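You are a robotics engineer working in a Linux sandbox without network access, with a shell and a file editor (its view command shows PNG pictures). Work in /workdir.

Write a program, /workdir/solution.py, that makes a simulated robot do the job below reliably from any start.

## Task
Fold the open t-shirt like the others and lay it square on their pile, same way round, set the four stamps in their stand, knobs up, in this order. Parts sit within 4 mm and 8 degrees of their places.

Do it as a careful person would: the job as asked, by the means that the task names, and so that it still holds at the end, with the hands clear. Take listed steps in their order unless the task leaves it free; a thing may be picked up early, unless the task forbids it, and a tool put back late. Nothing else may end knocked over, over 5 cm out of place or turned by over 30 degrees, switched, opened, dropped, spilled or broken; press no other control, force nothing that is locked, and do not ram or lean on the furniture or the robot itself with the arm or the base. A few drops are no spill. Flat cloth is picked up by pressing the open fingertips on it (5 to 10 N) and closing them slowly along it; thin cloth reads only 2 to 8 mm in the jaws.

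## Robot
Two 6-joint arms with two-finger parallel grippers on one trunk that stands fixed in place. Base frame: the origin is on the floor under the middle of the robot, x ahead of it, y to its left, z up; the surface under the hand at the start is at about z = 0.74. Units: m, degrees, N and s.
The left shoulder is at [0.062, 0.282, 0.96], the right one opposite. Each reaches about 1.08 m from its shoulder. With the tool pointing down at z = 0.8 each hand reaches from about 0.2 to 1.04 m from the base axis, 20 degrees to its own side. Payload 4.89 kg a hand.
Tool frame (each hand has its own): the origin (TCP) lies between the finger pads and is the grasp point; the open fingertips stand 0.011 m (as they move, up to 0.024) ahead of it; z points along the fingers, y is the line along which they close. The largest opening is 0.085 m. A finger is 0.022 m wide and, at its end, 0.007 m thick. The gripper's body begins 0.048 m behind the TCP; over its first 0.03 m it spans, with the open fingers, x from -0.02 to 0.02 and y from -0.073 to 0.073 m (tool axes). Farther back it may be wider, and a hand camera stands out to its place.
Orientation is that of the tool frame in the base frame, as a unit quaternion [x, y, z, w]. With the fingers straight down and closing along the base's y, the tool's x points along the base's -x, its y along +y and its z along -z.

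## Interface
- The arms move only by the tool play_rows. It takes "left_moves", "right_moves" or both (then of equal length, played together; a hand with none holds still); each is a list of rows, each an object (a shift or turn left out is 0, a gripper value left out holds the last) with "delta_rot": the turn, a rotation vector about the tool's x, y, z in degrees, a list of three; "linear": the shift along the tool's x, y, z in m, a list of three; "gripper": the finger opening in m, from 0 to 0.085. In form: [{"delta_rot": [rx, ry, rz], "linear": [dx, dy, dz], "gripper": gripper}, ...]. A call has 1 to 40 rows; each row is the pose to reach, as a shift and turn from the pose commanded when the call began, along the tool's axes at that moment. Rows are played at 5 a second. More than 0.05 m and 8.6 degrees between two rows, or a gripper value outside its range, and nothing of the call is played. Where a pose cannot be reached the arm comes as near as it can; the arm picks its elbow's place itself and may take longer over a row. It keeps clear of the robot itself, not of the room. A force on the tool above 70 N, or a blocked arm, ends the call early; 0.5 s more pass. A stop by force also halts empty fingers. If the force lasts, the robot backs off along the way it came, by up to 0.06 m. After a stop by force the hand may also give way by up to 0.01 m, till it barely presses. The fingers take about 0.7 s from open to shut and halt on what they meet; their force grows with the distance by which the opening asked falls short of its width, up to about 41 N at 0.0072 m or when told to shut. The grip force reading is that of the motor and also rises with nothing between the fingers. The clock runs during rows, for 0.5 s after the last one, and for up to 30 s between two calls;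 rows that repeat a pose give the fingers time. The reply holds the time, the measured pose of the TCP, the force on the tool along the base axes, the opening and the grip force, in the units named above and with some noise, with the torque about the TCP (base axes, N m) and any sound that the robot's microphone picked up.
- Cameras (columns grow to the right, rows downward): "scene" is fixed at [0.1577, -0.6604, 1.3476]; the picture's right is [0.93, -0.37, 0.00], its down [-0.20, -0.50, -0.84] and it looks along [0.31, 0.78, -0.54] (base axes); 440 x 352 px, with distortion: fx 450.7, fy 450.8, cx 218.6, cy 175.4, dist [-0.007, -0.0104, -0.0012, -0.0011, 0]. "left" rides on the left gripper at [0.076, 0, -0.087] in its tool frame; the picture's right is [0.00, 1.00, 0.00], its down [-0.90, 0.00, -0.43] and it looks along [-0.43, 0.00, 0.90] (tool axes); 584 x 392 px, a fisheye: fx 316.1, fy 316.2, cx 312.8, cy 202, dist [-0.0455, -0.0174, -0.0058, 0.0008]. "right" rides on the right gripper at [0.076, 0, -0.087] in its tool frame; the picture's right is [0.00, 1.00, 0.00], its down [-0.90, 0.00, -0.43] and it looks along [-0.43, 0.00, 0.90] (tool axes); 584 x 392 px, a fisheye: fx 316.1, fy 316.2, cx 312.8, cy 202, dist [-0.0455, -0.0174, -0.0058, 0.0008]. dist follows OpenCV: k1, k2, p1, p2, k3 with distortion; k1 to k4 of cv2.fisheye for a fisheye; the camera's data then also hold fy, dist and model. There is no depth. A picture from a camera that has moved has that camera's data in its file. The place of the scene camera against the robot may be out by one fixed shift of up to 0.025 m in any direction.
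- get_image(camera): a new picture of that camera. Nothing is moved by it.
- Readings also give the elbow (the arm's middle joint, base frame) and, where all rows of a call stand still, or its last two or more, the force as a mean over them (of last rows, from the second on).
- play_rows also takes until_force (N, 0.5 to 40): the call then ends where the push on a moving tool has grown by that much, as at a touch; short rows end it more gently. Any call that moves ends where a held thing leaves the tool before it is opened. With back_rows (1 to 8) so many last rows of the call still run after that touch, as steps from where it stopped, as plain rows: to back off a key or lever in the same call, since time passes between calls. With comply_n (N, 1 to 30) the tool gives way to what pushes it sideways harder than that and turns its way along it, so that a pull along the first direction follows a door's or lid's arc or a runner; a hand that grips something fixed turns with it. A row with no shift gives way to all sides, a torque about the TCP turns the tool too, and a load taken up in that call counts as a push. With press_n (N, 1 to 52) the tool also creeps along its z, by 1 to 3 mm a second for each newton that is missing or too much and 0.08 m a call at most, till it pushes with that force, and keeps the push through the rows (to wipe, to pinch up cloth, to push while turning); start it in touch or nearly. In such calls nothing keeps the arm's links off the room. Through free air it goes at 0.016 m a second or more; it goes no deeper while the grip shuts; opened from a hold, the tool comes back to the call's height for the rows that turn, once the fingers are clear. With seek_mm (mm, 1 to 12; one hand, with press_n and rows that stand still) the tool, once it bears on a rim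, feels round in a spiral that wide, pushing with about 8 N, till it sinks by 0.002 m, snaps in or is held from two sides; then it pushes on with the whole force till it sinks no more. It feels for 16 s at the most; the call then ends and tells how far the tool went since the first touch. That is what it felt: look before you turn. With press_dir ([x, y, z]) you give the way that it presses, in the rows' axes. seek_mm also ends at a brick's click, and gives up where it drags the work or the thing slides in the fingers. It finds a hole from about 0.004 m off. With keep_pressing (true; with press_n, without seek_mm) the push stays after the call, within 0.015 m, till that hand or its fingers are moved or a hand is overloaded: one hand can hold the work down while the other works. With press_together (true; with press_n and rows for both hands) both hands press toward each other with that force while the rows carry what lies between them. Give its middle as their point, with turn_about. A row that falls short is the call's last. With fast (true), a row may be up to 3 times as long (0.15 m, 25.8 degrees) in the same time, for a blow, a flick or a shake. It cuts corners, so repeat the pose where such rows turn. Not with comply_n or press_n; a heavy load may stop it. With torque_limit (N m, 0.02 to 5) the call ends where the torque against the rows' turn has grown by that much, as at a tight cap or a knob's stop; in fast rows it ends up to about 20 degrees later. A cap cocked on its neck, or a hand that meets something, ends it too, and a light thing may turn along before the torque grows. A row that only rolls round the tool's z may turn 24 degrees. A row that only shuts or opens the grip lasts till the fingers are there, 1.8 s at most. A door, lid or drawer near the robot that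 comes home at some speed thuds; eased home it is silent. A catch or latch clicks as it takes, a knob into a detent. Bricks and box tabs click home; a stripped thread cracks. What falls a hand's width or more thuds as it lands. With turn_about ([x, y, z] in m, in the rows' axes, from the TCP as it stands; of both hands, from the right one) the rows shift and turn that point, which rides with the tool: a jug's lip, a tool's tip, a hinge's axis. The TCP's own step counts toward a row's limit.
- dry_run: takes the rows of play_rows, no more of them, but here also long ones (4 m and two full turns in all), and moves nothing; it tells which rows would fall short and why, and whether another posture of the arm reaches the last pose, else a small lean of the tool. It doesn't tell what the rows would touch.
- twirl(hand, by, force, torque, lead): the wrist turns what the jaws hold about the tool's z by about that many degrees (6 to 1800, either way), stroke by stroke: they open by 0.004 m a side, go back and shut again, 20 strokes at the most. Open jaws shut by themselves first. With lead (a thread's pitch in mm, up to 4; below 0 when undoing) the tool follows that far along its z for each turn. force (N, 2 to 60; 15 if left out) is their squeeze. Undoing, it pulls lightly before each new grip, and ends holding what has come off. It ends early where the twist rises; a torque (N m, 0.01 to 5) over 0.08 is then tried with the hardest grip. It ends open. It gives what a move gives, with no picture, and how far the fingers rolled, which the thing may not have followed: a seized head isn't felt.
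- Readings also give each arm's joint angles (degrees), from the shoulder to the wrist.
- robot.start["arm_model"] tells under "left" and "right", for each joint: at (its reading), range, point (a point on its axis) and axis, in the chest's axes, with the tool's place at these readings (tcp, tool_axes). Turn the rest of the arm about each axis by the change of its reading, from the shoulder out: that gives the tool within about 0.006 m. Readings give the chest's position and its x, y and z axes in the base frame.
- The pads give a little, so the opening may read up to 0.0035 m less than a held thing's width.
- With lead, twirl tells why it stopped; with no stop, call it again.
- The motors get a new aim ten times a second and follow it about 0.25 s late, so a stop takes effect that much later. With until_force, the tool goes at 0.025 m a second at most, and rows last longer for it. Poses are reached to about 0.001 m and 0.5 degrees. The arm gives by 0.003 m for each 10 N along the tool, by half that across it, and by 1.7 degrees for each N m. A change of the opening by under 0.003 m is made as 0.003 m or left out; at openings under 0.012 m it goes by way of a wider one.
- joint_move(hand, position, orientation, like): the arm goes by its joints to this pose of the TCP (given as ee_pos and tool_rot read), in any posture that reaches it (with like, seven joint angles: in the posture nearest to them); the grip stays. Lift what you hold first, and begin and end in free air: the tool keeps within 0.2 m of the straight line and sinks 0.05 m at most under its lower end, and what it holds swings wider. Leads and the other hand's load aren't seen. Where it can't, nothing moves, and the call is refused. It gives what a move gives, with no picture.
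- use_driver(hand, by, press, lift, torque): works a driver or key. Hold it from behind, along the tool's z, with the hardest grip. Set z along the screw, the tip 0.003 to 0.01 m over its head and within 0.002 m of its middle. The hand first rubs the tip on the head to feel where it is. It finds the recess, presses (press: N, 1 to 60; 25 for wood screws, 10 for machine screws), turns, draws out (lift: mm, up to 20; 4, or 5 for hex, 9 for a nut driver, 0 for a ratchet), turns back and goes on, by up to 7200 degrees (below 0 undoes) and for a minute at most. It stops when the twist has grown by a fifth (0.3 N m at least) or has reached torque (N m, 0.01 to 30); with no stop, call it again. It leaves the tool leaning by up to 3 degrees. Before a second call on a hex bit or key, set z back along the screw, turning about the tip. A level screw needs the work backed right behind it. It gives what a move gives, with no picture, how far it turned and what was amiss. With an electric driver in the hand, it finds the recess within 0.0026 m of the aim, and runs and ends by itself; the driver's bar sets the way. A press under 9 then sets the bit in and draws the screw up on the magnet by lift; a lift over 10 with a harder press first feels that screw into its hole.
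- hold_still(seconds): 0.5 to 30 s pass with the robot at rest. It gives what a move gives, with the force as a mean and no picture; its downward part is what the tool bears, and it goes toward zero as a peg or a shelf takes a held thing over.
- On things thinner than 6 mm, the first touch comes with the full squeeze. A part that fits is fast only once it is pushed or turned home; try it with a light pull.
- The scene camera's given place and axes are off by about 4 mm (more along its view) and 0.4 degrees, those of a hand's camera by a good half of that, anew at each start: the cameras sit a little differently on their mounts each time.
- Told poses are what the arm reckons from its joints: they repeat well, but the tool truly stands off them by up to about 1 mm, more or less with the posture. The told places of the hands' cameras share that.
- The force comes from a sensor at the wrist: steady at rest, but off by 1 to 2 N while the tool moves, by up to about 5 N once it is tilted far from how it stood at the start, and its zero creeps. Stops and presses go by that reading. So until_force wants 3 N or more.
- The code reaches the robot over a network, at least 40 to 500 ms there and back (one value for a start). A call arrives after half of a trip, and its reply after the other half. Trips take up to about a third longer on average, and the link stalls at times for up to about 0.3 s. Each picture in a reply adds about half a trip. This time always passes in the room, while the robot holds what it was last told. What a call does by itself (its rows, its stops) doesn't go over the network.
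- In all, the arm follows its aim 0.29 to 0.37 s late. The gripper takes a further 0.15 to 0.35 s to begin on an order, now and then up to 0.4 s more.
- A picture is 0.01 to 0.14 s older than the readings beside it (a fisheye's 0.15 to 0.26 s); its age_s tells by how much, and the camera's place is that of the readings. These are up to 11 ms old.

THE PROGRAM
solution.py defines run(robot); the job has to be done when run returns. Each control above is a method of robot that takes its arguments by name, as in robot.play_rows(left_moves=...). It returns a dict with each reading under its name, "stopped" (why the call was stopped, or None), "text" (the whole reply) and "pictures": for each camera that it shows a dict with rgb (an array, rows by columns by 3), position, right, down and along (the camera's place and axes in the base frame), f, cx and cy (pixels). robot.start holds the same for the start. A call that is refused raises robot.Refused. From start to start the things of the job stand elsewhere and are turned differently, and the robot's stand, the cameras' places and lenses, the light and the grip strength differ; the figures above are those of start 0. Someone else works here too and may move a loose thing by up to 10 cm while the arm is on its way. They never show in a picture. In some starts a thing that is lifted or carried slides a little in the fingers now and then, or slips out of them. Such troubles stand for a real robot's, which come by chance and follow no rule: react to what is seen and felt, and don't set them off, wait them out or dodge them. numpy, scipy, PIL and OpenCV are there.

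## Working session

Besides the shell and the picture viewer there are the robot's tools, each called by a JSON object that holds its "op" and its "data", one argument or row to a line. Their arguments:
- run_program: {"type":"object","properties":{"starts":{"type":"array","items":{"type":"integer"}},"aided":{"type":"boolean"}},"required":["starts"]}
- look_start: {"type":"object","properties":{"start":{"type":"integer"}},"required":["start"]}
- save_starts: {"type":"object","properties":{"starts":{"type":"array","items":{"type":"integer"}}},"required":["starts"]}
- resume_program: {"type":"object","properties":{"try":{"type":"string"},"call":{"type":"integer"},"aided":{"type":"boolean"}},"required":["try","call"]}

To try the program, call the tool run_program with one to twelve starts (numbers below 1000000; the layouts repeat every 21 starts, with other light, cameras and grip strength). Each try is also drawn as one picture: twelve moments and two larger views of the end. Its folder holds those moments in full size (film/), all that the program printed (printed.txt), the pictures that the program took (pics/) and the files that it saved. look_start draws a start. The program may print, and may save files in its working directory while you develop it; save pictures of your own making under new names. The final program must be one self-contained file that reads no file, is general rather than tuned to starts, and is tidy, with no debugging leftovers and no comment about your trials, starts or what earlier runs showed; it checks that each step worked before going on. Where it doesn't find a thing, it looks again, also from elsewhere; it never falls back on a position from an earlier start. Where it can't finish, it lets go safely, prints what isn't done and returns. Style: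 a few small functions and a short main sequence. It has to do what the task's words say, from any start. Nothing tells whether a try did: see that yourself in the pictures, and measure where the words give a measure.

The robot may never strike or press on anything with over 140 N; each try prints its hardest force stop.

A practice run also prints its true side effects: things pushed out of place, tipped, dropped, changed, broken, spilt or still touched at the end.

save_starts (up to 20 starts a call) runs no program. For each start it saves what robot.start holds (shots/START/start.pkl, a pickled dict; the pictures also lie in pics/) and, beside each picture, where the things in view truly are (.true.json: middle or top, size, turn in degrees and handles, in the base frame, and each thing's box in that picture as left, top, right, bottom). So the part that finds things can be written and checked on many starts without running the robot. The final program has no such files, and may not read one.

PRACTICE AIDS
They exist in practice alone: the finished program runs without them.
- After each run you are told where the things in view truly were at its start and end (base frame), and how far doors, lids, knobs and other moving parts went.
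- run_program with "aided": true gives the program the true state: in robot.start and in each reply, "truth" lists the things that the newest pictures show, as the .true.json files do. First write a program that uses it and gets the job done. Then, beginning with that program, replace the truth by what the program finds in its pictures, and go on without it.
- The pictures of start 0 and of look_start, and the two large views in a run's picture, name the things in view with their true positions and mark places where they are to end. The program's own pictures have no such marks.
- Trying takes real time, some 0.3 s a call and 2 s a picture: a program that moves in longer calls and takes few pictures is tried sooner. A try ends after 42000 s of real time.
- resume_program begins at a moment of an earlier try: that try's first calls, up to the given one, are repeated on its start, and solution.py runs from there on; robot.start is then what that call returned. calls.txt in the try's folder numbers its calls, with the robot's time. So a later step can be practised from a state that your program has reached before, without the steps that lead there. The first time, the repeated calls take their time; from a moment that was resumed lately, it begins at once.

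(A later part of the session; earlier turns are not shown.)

{"op": "run_program", "data": {
  "starts": [11,0,18,9],
  "aided": true
}}

```text
start 11: the program ran to its end; ended at 314 s after 242 calls; force stops 0; side effects: none; picture: runs/037_start11/film.png
truly, at the start (base frame, m): blue t-shirt middle [0.506, -0.25, 0.742], its own corners (two of the hem, then the upper outer ends) [[0.283, -0.428, 0.742], [0.266, -0.096, 0.742], [0.608, 0.008, 0.743], [0.634, -0.496, 0.743]], the middle of its top edge [0.709, -0.239, 0.742], 100% lying open; round stamp middle [0.33, 0.267, 0.763], turned 78.0 degrees; round stamp middle [0.392, 0.081, 0.763], turned 101.0 degrees; round stamp middle [0.371, 0.16, 0.763], turned -15.0 degrees; round stamp middle [0.44, 0.239, 0.763], turned -103.0 degrees; stamp stand middle [0.565, 0.15, 0.749], turned -90.0 degrees; kit case middle [0.855, 0.11, 0.757], turned 90.0 degrees
truly, at the end (base frame, m): blue t-shirt middle [0.506, -0.25, 0.742], its own corners (two of the hem, then the upper outer ends) [[0.283, -0.428, 0.742], [0.266, -0.096, 0.742], [0.608, 0.008, 0.743], [0.634, -0.496, 0.743]], the middle of its top edge [0.709, -0.239, 0.742], 100% lying open; round stamp middle [0.565, 0.177, 0.769], turned -162.0 degrees; round stamp middle [0.565, 0.065, 0.769], turned 111.0 degrees; round stamp middle [0.564, 0.121, 0.769], turned 18.0 degrees; round stamp middle [0.565, 0.233, 0.769], turned -98.0 degrees; folded blue t-shirt middle [0.524, -0.636, 0.771], turned -109.0 degrees; folded blue t-shirt middle [0.522, -0.631, 0.75], turned -111.0 degrees; hexagonal resist block middle [0.75, -0.545, 0.758], turned 107.0 degrees
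seated 0 upright [-0.068  0.171] 46 ('true tilt', 0, 0.763, [-1.0, -0.0]) skipped 0
seated 1 upright [0.012 0.192] 40 ('true tilt', 0, 0.763, [-1.0, 0.0]) skipped 0
DROP at [-0.019 -0.035]
seated 1 fallen [ 0.    -0.082] 25 ('true tilt', 104, 0.76, [-15.0, -2.0]) skipped 0
   grip True (0.0456, 21.1) lean [-38.   0.] sq 21.1
   set down lean [23. 28.] yaw 50 0.0456
seated 1 upright [0.003 0.2  ] 42 ('true tilt', 0, 0.763, [-1.0, -1.0]) skipped 1
seated 2 upright [0.117 0.232] 30 ('true tilt', 0, 0.763, [-1.0, 0.0]) skipped 0
DROP at [ 0.045 -0.034]
seated 2 fallen [ 0.048 -0.085] 21 ('true tilt', 111, 0.759, [-12.0, 2.0]) skipped 0
   grip True (0.0452, 20.5) lean [-38.   0.] sq 20.5
   set down lean [18. 32.] yaw 60 0.0452
seated 2 upright [0.086 0.246] 36 ('true tilt', 0, 0.763, [-1.0, -0.0]) skipped 0
seated 3 upright [0.088 0.122] 26 ('true tilt', 0, 0.763, [-1.0, -0.0]) skipped 0

start 0: the program ran to its end; ended at 335 s after 294 calls; force stops 0; side effects: none; picture: runs/037_start0/film.png
truly, at the start (base frame, m): blue t-shirt middle [0.506, -0.25, 0.742], its own corners (two of the hem, then the upper outer ends) [[0.283, -0.428, 0.742], [0.266, -0.096, 0.742], [0.608, 0.008, 0.743], [0.634, -0.496, 0.743]], the middle of its top edge [0.709, -0.239, 0.742], 100% lying open; round stamp middle [0.33, 0.109, 0.763], turned 72.0 degrees; round stamp middle [0.319, 0.242, 0.763], turned 2.0 degrees; round stamp middle [0.407, -0.052, 0.763], turned -17.0 degrees; round stamp middle [0.457, 0.216, 0.763], turned 17.0 degrees; stamp stand middle [0.565, 0.15, 0.749], turned -90.0 degrees; kit case middle [0.855, 0.11, 0.757], turned 90.0 degrees; napkin middle [0.88, -0.26, 0.741], its own corners [[1.044, -0.128, 0.741], [0.748,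 -0.097, 0.742], [0.722, -0.392, 0.741], [1.008, -0.422, 0.741]], 99% lying open; hexagonal resist block middle [0.75, -0.545, 0.758], turned 107.0 degrees
truly, at the end (base frame, m): blue t-shirt middle [0.506, -0.25, 0.742], its own corners (two of the hem, then the upper outer ends) [[0.283, -0.428, 0.742], [0.266, -0.096, 0.742], [0.608, 0.008, 0.743], [0.634, -0.496, 0.743]], the middle of its top edge [0.709, -0.239, 0.742], 100% lying open; round stamp middle [0.577, 0.175, 0.769], turned -3.0 degrees; round stamp middle [0.581, 0.23, 0.769], turned 22.0 degrees; round stamp middle [0.571, 0.063, 0.769], turned -2.0 degrees; round stamp middle [0.574, 0.118, 0.769], turned -100.0 degrees; folded blue t-shirt middle [0.465, -0.621, 0.771], turned -98.0 degrees; folded blue t-shirt middle [0.464, -0.624, 0.75], turned -100.0 degrees; hexagonal resist block middle [0.75, -0.545, 0.758], turned 107.0 degrees
seated 0 upright [-0.2    0.157] 54 ('true tilt', 0, 0.763, [-1.0, 0.0]) skipped 0
seated 1 upright [0.068 0.106] 27 ('true tilt', 0, 0.763, [-0.0, -0.0]) skipped 0
DROP at [-0.038  0.037]
seated 1 fallen [-0.039  0.095] -143 ('true tilt', 91, 0.763, [19.0, -1.0]) skipped 0
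   grip True (0.0451, 40.5) lean [38. -0.] sq 40.5
   set down lean [17. 33.] yaw 62 0.0451
seated 1 upright [0.054 0.108] 29 ('true tilt', 0, 0.763, [-0.0, 0.0]) skipped 0
seated 2 upright [-0.039  0.234] 49 ('true tilt', 0, 0.763, [-1.0, -0.0]) skipped 1
DROP at [0.012 0.039]
seated 2 fallen [0.01  0.084] -148 ('true tilt', 111, 0.759, [10.0, -1.0]) skipped 0
   grip True (0.0455, 40.2) lean [38. -0.] sq 40.2
   NOT ARRIVED [  0.181 164.219] stopped in row 6 (left hand): the held thing left the tool; the commanded pose is now the measured one [28.0, 17.0, 0.0, 133.2, 177.6, 109.3, -137.5] t: 176.3 left_ee_pos: [0.4876, 0.1314, 0.87] left_tool_rot: [0.945, 0.16, 0.285, 0.002] left_ft_force: [0.5, 0.0, -0.7] left_moment: [0.01, 0.01, -0.02] left_fi
seated 2 fallen [ 0.073 -0.061] 119 ('true tilt', 111, 0.759, [4.0, -12.0]) skipped 0
   grip False (0.0536, 41.1) lean [  6. -37.] sq 0.1
seated 2 fallen [ 0.078 -0.059] 115 ('true tilt', 111, 0.759, [4.0, -11.0]) skipped 0
   grip False (0.0549, 41.1) lean [  4. -38.] sq 0.1
seated 2 fallen [ 0.084 -0.063] 127 ('true tilt', 111, 0.759, [4.0, -11.0]) skipped 0
   grip True (0.0508, 40.4) lean [ 11. -36.] sq 40.4
   set down lean [28. 24.] yaw 41 0.0458
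seated 2 upright [-0.075  0.259] 53 ('true tilt', 0, 0.763, [-0.0, -0.0]) skipped 1
seated 3 upright [0.081 0.261] 35 ('true tilt', 0, 0.763, [-0.0, 0.0]) skipped 1

start 18: the program ran to its end; ended at 420 s after 451 calls; force stops 0; side effects: none; picture: runs/037_start18/film.png
truly, at the start (base frame, m): blue t-shirt middle [0.806, -0.25, 0.742], its own corners (two of the hem, then the upper outer ends) [[0.583, -0.428, 0.742], [0.566, -0.096, 0.742], [0.908, 0.008, 0.743], [0.934, -0.496, 0.743]], the middle of its top edge [1.009, -0.239, 0.742], 100% lying open; round stamp middle [0.771, 0.147, 0.763], turned -76.0 degrees; round stamp middle [0.657, 0.232, 0.763], turned -23.0 degrees; round stamp middle [0.722, 0.048, 0.763], turned -4.0 degrees; round stamp middle [0.6, 0.093, 0.763], turned -89.0 degrees
truly, at the end (base frame, m): blue t-shirt middle [0.806, -0.25, 0.742], its own corners (two of the hem, then the upper outer ends) [[0.583, -0.428, 0.742], [0.566, -0.096, 0.742], [0.908, 0.008, 0.743], [0.934, -0.496, 0.743]], the middle of its top edge [1.009, -0.239, 0.742], 100% lying open; round stamp middle [0.865, 0.066, 0.769], turned -78.0 degrees; round stamp middle [0.864, 0.122, 0.769], turned -26.0 degrees; round stamp middle [0.866, 0.178, 0.769], turned 156.0 degrees; round stamp middle [0.865, 0.234, 0.769], turned -81.0 degrees
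seated 0 upright [-0.103  0.141] 29 ('true tilt', 0, 0.763, [1.0, 1.0]) skipped 0
seated 0 upright [-0.1    0.143] 29 ('true tilt', 0, 0.763, [1.0, 1.0]) skipped 0
DROP at [-0.103  0.037]
seated 0 upright [-0.003  0.093] 21 ('true tilt', 0, 0.763, [1.0, 1.0]) skipped 0
seated 1 fallen [-0.103  0.105] -152 ('true tilt', 111, 0.759, [12.0, 0.0]) skipped 0
   grip True (0.0456, 31.3) lean [38. -0.] sq 31.3
   set down lean [ 35. -13.] yaw -21 0.0456
seated 1 upright [0.007 0.117] 21 ('true tilt', 0, 0.763, [0.0, 1.0]) skipped 0
DROP at [-0.047  0.04 ]
seated 1 fallen [-0.054  0.137] 38 ('true tilt', 111, 0.759, [-11.0, -1.0]) skipped 0
   grip True (0.046, 31.5) lean [-37.  -7.] sq 31.5
   set down lean [ 35. -13.] yaw -20 0.046
seated 1 upright [0.081 0.207] 17 ('true tilt', 0, 0.763, [1.0, 1.0]) skipped 1
seated 2 upright [0.015 0.142] 21 ('true tilt', 0, 0.763, [0.0, 1.0]) skipped 1
seated 3 upright [-0.059  0.263] 31 ('true tilt', 0, 0.763, [1.0, 1.0]) skipped 1
   grip False (0.0, 25.5) lean [ 0. -0.] sq 0.0
seated 3 upright [0.021 0.216] 23 ('true tilt', 0, 0.763, [1.0, 0.0]) skipped 1

start 9: the program ran to its end; ended at 281 s after 250 calls; force stops 0; side effects: none; picture: runs/037_start9/film.png
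truly, at the start (base frame, m): blue t-shirt middle [0.744, 0.25, 0.742], its own corners (two of the hem, then the upper outer ends) [[0.966, 0.428, 0.742], [0.984, 0.096, 0.742], [0.642, -0.008, 0.743], [0.616, 0.496, 0.743]], the middle of its top edge [0.541, 0.239, 0.742], 100% lying open; round stamp middle [0.874, 0.031, 0.763], turned -140.0 degrees; round stamp middle [0.849, -0.147, 0.763], turned 6.0 degrees; round stamp middle [0.84, -0.058, 0.763], turned 106.0 degrees; round stamp middle [0.955, -0.162, 0.763], turned -105.0 degrees; kit case middle [0.395, -0.11, 0.757], turned -90.0 degrees; stamp stand middle [0.685, -0.15, 0.749], turned 90.0 degrees; hexagonal resist block middle [0.5, 0.545, 0.758], turned -73.0 degrees; blue indigo pot middle [0.425, 0.545, 0.766], turned -90.0 degrees; folded blue t-shirt middle [0.776, 0.655, 0.771], turned 98.0 degrees
truly, at the end (base frame, m): blue t-shirt middle [0.744, 0.25, 0.742], its own corners (two of the hem, then the upper outer ends) [[0.966, 0.428, 0.742], [0.984, 0.096, 0.742], [0.642, -0.008, 0.743], [0.616, 0.496, 0.743]], the middle of its top edge [0.541, 0.239, 0.742], 100% lying open; round stamp middle [0.685, -0.176, 0.769], turned -148.0 degrees; round stamp middle [0.685, -0.233, 0.769], turned 3.0 degrees; round stamp middle [0.685, -0.121, 0.769], turned -52.0 degrees; round stamp middle [0.686, -0.065, 0.769], turned -91.0 degrees; blue indigo pot middle [0.425, 0.545, 0.766], turned -90.0 degrees; hexagonal resist block middle [0.5, 0.545, 0.758], turned -73.0 degrees; red madder pot middle [0.387, 0.625, 0.766], turned -90.0 degrees; square resist block middle [0.462, 0.625, 0.758], turned -73.0 degrees; triangular resist block middle [0.356, 0.547, 0.758], turned -73.0 degrees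; purple logwood pot middle [0.312, 0.625, 0.766], turned -90.0 degrees; yellow weld pot middle [0.275, 0.545, 0.766], turned -90.0 degrees; napkin middle [0.37, 0.26, 0.741], its own corners [[0.206, 0.127, 0.741], [0.502, 0.097, 0.742], [0.528, 0.392, 0.741], [0.242, 0.422, 0.741]], 99% lying open; folded blue t-shirt middle [0.776, 0.655, 0.771], turned 98.0 degrees
seated 0 upright [ 0.005 -0.164] -19 ('true tilt', 0, 0.763, [-0.0, -0.0]) skipped 0
seated 1 upright [ 0.094 -0.155] -25 ('true tilt', 0, 0.763, [-0.0, 0.0]) skipped 0
DROP at [-0.03 -0.04]
seated 1 upright [ 0.182 -0.189] -29 ('true tilt', 0, 0.763, [-1.0, 0.0]) skipped 0
seated 2 fallen [-0.031 -0.138] 163 ('true tilt', 111, 0.759, [11.0, -1.0]) skipped 0
   grip True (0.0456, 30.2) lean [38. -0.] sq 30.2
   set down lean [33. 17.] yaw 29 0.0456
seated 2 upright [ 0.176 -0.161] -29 ('true tilt', 0, 0.763, [-1.0, -1.0]) skipped 0
DROP at [ 0.024 -0.034]
seated 2 fallen [ 0.023 -0.085] -22 ('true tilt', 111, 0.759, [-12.0, -2.0]) skipped 0
   grip True (0.0456, 28.5) lean [-33.   2.] sq 28.5
   set down lean [33. 18.] yaw 30 0.0456
seated 2 upright [ 0.166 -0.142] -30 ('true tilt', 0, 0.763, [-1.0, -0.0]) skipped 0
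seated 3 upright [-0.01 -0.27] -16 ('true tilt', 0, 0.763, [-1.0, -0.0]) skipped 0
```

```bash
cd /workdir; cp dev/final.py solution.py; awk '{printf "%s:%s:%s ",$1,$2,substr($4,1,1)}' runs/037_start18/calls.txt | cut -c1-1500; echo; awk '{printf "%s:%s:%s ",$1,$2,substr($4,1,1)}' runs/036_start18/calls.txt | cut -c1-900; echo; ls runs/037_start18/pics/*.png | head -14
```

```text
1:3.4:p 2:3.5:d 3:3.6:d 4:3.7:d 5:6.5:p 6:7.5:p 7:7.6:g 8:7.9:d 9:11.0:p 10:12.0:p 11:12.1:g 12:12.5:d 13:17.2:p 14:18.1:p 15:18.3:g 16:18.5:d 17:18.6:d 18:18.8:d 19:21.9:p 20:22.9:p 21:23.0:g 22:23.3:d 23:23.4:d 24:23.6:d 25:25.1:p 26:26.1:p 27:26.2:g 28:26.4:d 29:29.1:p 30:30.1:p 31:30.2:g 32:30.4:g 33:30.6:d 34:32.4:p 35:33.3:p 36:35.7:p 37:37.4:p 38:37.6:d 39:37.8:d 40:37.9:d 41:38.0:d 42:41.8:p 43:42.7:p 44:42.8:g 45:46.5:p 46:47.4:p 47:48.4:p 48:49.7:p 49:50.6:p 50:51.5:p 51:52.5:p 52:53.9:p 53:54.9:p 54:55.8:p 55:56.8:p 56:58.2:p 57:59.1:p 58:60.1:p 59:61.0:p 60:62.4:p 61:63.3:p 62:64.3:p 63:65.3:p 64:66.8:p 65:67.7:p 66:68.6:p 67:69.6:p 68:71.1:p 69:72.0:p 70:73.1:p 71:74.0:p 72:75.4:p 73:76.4:p 74:77.3:p 75:78.3:p 76:79.7:p 77:80.7:p 78:81.6:p 79:82.6:p 80:84.0:p 81:84.9:p 82:85.8:p 83:86.8:p 84:88.2:p 85:89.2:p 86:90.1:p 87:91.1:p 88:92.5:p 89:93.5:p 90:94.4:p 91:95.4:p 92:96.8:p 93:97.8:p 94:98.7:p 95:99.7:p 96:101.1:p 97:102.1:p 98:103.0:p 99:104.0:p 100:105.4:p 101:106.3:p 102:107.3:p 103:108.2:p 104:109.7:p 105:110.6:p 106:111.5:p 107:112.5:p 108:113.9:p 109:114.8:p 110:115.8:p 111:116.8:p 112:118.2:p 113:119.1:p 114:120.0:p 115:121.0:p 116:122.4:p 117:123.4:p 118:124.3:p 119:125.2:p 120:126.8:p 121:127.7:p 122:127.9:d 123:130.2:p 124:131.2:p 125:133.6:p 126:135.1:p 127:136.3:p 128:136.4:d 129:136.6:d 130:136.7:d 131:139.2:p 132:140.2:p 133:140.3:g 134:140.7:d 135:140.8:d 136:140.9:d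 137:142.4:p 138:143.4:p 139:143.5:g 140:143.8:d 141:146.3:p 142:147.3:p 143:147

1:3.6:p 2:3.7:d 3:3.8:d 4:4.0:d 5:6.8:p 6:7.8:p 7:7.9:g 8:8.3:d 9:11.4:p 10:12.3:p 11:12.5:g 12:12.7:d 13:17.5:p 14:18.4:p 15:18.6:g 16:18.8:d 17:18.9:d 18:19.0:d 19:22.2:p 20:23.1:p 21:23.3:g 22:23.6:d 23:23.8:d 24:23.9:d 25:25.5:p 26:26.4:p 27:26.5:g 28:26.8:d 29:29.3:p 30:30.3:p 31:30.4:g 32:30.6:g 33:30.8:d 34:32.6:p 35:33.5:p 36:35.9:p 37:37.6:p 38:37.8:d 39:37.9:d 40:38.0:d 41:38.1:d 42:41.9:p 43:42.8:p 44:43.0:g 45:46.8:p 46:47.8:p 47:48.7:p 48:50.2:p 49:52.2:p 50:53.3:p 51:53.5:d 52:53.6:d 53:53.7:d 54:56.1:p 55:57.0:p 56:57.1:g 57:57.5:d 58:57.6:d 59:57.8:d 60:59.3:p 61:60.2:p 62:60.4:g 63:60.6:d 64:63.0:p 65:63.9:p 66:64.1:g 67:64.3:g 68:64.5:d 69:66.3:p 70:67.2:p 71:69.6:p 72:71.3:p 73:71.5:d 74:73.4:p 75:75.2:p 76:76.3:p 77:76.5:d 78:76.6:d 79:76.7:d 80:79.1:p 81:80.0:p 82:80.2:g 83:80.5:d 84:80.6:d 85:80.8:d 86:82.3:p 87:83.3:p 88:83.4:g 89:83.6:d 90:86.0:p 91:86.9:p 92:87.1

runs/037_start18/pics/000_left.png
runs/037_start18/pics/000_right.png
runs/037_start18/pics/000_scene.png
runs/037_start18/pics/008_left.png
runs/037_start18/pics/013_left.png
runs/037_start18/pics/018_left.png
runs/037_start18/pics/025_left.png
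runs/037_start18/pics/031_left.png
runs/037_start18/pics/036_left.png
runs/037_start18/pics/037_left.png
runs/037_start18/pics/051_left.png
runs/037_start18/pics/156_left.png
runs/037_start18/pics/163_left.png
runs/037_start18/pics/167_left.png
```

```bash
cd /workdir; awk 'length>120' dev/final.py; wc -l dev/final.py; sed -n '/^# -* the stamps/,$p' dev/final.py
```

```text
832 dev/final.py
# ---------------------------------------------------------------- the stamps

NUDGES = [np.zeros(2)] + [0.0015 * ring * unit(angle) for ring in (1, 2) for angle in range(0, 360, 60 // ring)]


def pinpoint(hand, thing, xy, bias, turns=(0, 50, -50, 90, -90, 120, -120, 150, -150)):
    """The middle of a stamp or hole (None if it is not there) and the yaw of this close look from right above."""
    ahead = azimuth(xy - hand.base)
    for turn in turns:
        rot = orient(ahead + turn, unit(ahead) * max(0, abs(turn) - 90) * 0.45)
        pose = Pose(np.r_[xy - rot.apply(CAMERA - (0.006, 0, 0))[:2], KNOB_TOP + 0.065], rot)
        if hand.reaches(pose):
            hand.travel(pose, clear=0.11)
            centre = rim_centre(hand.picture(), thing, xy)
            return (None if centre is None else centre - Frame((0, 0), ahead + turn).at(bias)), ahead + turn
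    return None, None


def camera_bias(hand, stand):
    """How far the camera's mounting puts close looks off: one hole, seen from two sides, has to agree."""
    for hole in stand.at(HOLES[[1, 2, 0, 3]]):
        looks = [pinpoint(hand, HOLE, hole, np.zeros(2), side * np.array([70, 90, 40, 120])) for side in (1, -1)]
        (first, yaw1), (second, yaw2) = looks
        if first is not None and second is not None:
            return np.linalg.solve((Frame((0, 0), yaw1).axes - Frame((0, 0), yaw2).axes).T, first - second)
    raise Trouble('the holes of the stand were not made out')


def off_stand(stand, places):
    return np.linalg.norm(np.maximum(abs(stand.local(places)) - HALF_STAND, 0), axis=-1)


def covered(picture, hole):
    red, green, _ = colours(picture, hole + grid(0.014, 0.002), STAND_TOP + 0.01)
    return np.percentile(red - green, 85) > 0.13


def stamp_sightings(hand, stand, taken):
    """Places that look like a stamp, but for the taken ones; first at the stand, which the hand has in view."""
    def within(margin):
        return lambda places: (off_stand(stand, places) < margin) & np.all(
            [np.linalg.norm(places - place, axis=-1) > 0.035 for place in taken], axis=0)

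    score, frame = find(hand.view, STAMP, stand.origin, 0.15, within(0.025))
    if score > 0.6 * STAMP.score:
        yield frame.origin
    yield from (frame.origin for frame, _ in sightings([hand], STAMP, [stand.origin], within(0.38)))


def fallen_stamp(picture, around):
    """The frame of a stamp on its side, from the white band round its foot toward its knob; None if there is none."""
    score, band = match(picture, BAND, around, 0.03, range(0, BAND.turn, 4), 0.001)

    def wood(frame):
        return brown(*colours(picture, frame.at(grid(0.006, 0.002) + (0.021, 0)), BAND.z)).mean()

    stamp = max(band, Frame(band.origin, band.heading + 180), key=wood)
    if score > BAND.score and wood(stamp) > 0:
        return stamp


def next_stamp(hand, stand, taken, bias):
    """The frame and the stance of a stamp that is not seated yet."""
    for spot in stamp_sightings(hand, stand, taken):
        centre, _ = pinpoint(hand, STAMP, spot, bias)
        if centre is not None and off_stand(stand, centre) > 0.02:
            return Frame(centre, 0), 'upright'
        fallen = fallen_stamp(hand.view, spot)
        if fallen:
            return fallen, 'fallen'
        score, perched = find(hand.view, STAMP, spot, 0.02)
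        if score > 0.65 * STAMP.score and off_stand(stand, perched.origin) < 0.03:
            return perched, 'perched'
        taken.append(spot)
    raise Trouble('a stamp was not found')


def grip_stamp(hand, pose, width):
    """Comes down on the pose with open fingers and shuts them; tells if they hold something of that width."""
    hand.travel(shifted(pose, 0.04 * UP, width + 0.034), clear=0.11)
    hand.settle()
    if hand.move([pose], until_force=8) and hand.move([shifted(pose, 0, 0)]) and abs(hand.gap - width) < 0.005:
        return True
    let_go(hand)
    return False


def put_down(hand, spot, lean=0):
    """Stands the held stamp on the table, the fingers leaning outward, or sideways where the arm lacks room."""
    yaw = azimuth(spot - hand.base) + 90 * (lean > 0 and np.linalg.norm(spot - hand.base) < EASY_REACH)
    hand.travel(in_reach(hand, spot, 0.05, yaw, lean * unit(yaw)), clear=0.13)
    set_down(hand)


def stand_up(hand, stand, stamp, stance, spot):
    """Stands a stamp that has fallen over, or is perched on the stand, on the table at the spot."""
    ahead = azimuth(stamp.origin - hand.base)
    if stance == 'fallen':
        lean, width, yaw = 38, 2 * STAMP_RADIUS, ahead + np.clip(wrap(stamp.heading - ahead), -160, 160)
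        height = 0.02 if off_stand(stand, stamp.origin) < 0.005 else 0.008
        pose = in_reach(hand, stamp.at((-0.004, 0)), height, yaw, -lean * unit(stamp.heading))
    else:
        lean, width = 0, KNOB_WIDTH
        pose = in_reach(hand, stamp.origin, 0.035, closing_yaw(hand, stamp.origin, stand.heading + 90))
    if grip_stamp(hand, pose, width):
        put_down(hand, spot, lean)


def lower_stamp(hand, hold, hole):
    """Lowers the held stamp till it bears; on the rim it lifts and tries close by. Tells if it got to the floor."""
    turn = spin(azimuth(hole - hand.base) - yaw_of(hold))
    down = Pose(turn.apply(hold.pos) + np.r_[hole, HOLE_FLOOR], turn * hold.rot)
    hand.travel(shifted(down, 0.022 * UP), clear=0.11)
    for nudge in NUDGES:
        hand.settle()
        hand.go([shifted(down, np.r_[nudge, 0.016])])
        hand.move([shifted(down, np.r_[nudge, -0.003])], until_force=8)
        if hand.pose.pos[2] - down.pos[2] < 0.004 or not holds(hand):
            return holds(hand)
        hand.go([shifted(hand.aim, 0.005 * UP)])
    return False


def seat_stamp(hand, centre, hole, bias):
    """Brings an upright stamp to the hole, or back if it does not go in; tells if it was felt to sit."""
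    tips = in_reach(hand, centre, 0.023, azimuth(centre - hand.base))
    if not grip_stamp(hand, shifted(tips, tips.rot.apply([0, 0, 0.012]) * (1, 1, 0)), KNOB_WIDTH):
        return False
    offset, closing = hand.pose.pos - np.r_[centre, TABLE], unit(yaw_of(hand.pose) + 90)
    hold = Pose(offset - np.r_[closing * (offset[:2] @ closing), 0], hand.pose.rot)
    hole, _ = pinpoint(hand, HOLE, hole, bias)
    if hole is not None and lower_stamp(hand, hold, hole):
        let_go(hand)
        return True
    put_down(hand, centre)
    return False


def set_stamps(hands):
    stand = locate(hands, STAND, [glimpse(hands[0].robot, STAND)])
    hand = take(hands, stand.origin)
    bias, seated, cleared = camera_bias(hand, stand), np.zeros(len(HOLES), bool), []
    for _ in range(TRIES * len(HOLES)):
        found = locate([hand], STAND, [stand.origin])
        stand = Frame(found.origin, stand.heading + wrap(2 * (found.heading - stand.heading)) / 2)
        holes = stand.at(HOLES)
        seated &= [covered(hand.view, hole) for hole in holes]
        if seated.all():
            return
        stamp, stance = next_stamp(hand, stand, list(holes[seated]), bias)
        try:
            if stance == 'upright':
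                cleared.append(stamp.origin)
                seated[seated.argmin()] = seat_stamp(hand, stamp.origin, holes[seated.argmin()], bias)
            else:
                stand_up(hand, stand, stamp, stance, cleared[-1] if cleared else stamp.origin)
        except Trouble:
            set_down(hand)
    raise Trouble('the stand is not full')


# ---------------------------------------------------------------- the job

def run(robot):
    hands = [Hand(robot, 'left'), Hand(robot, 'right')]
    for job, step in (('folding the t-shirt on to its pile', fold_shirt),
                      ('setting the stamps in their stand', set_stamps),
                      ('moving the hands clear', park_all)):
        try:
            step(hands)
        except (Trouble, robot.Refused) as trouble:
            print(f'Not done: {job}; {trouble}.')
            for hand in hands:
                set_down(hand)
```

```bash
cd /workdir; cp dev/final.py solution.py; cp dev/final.py dev/final_038.py
```

```text
(no output)
```

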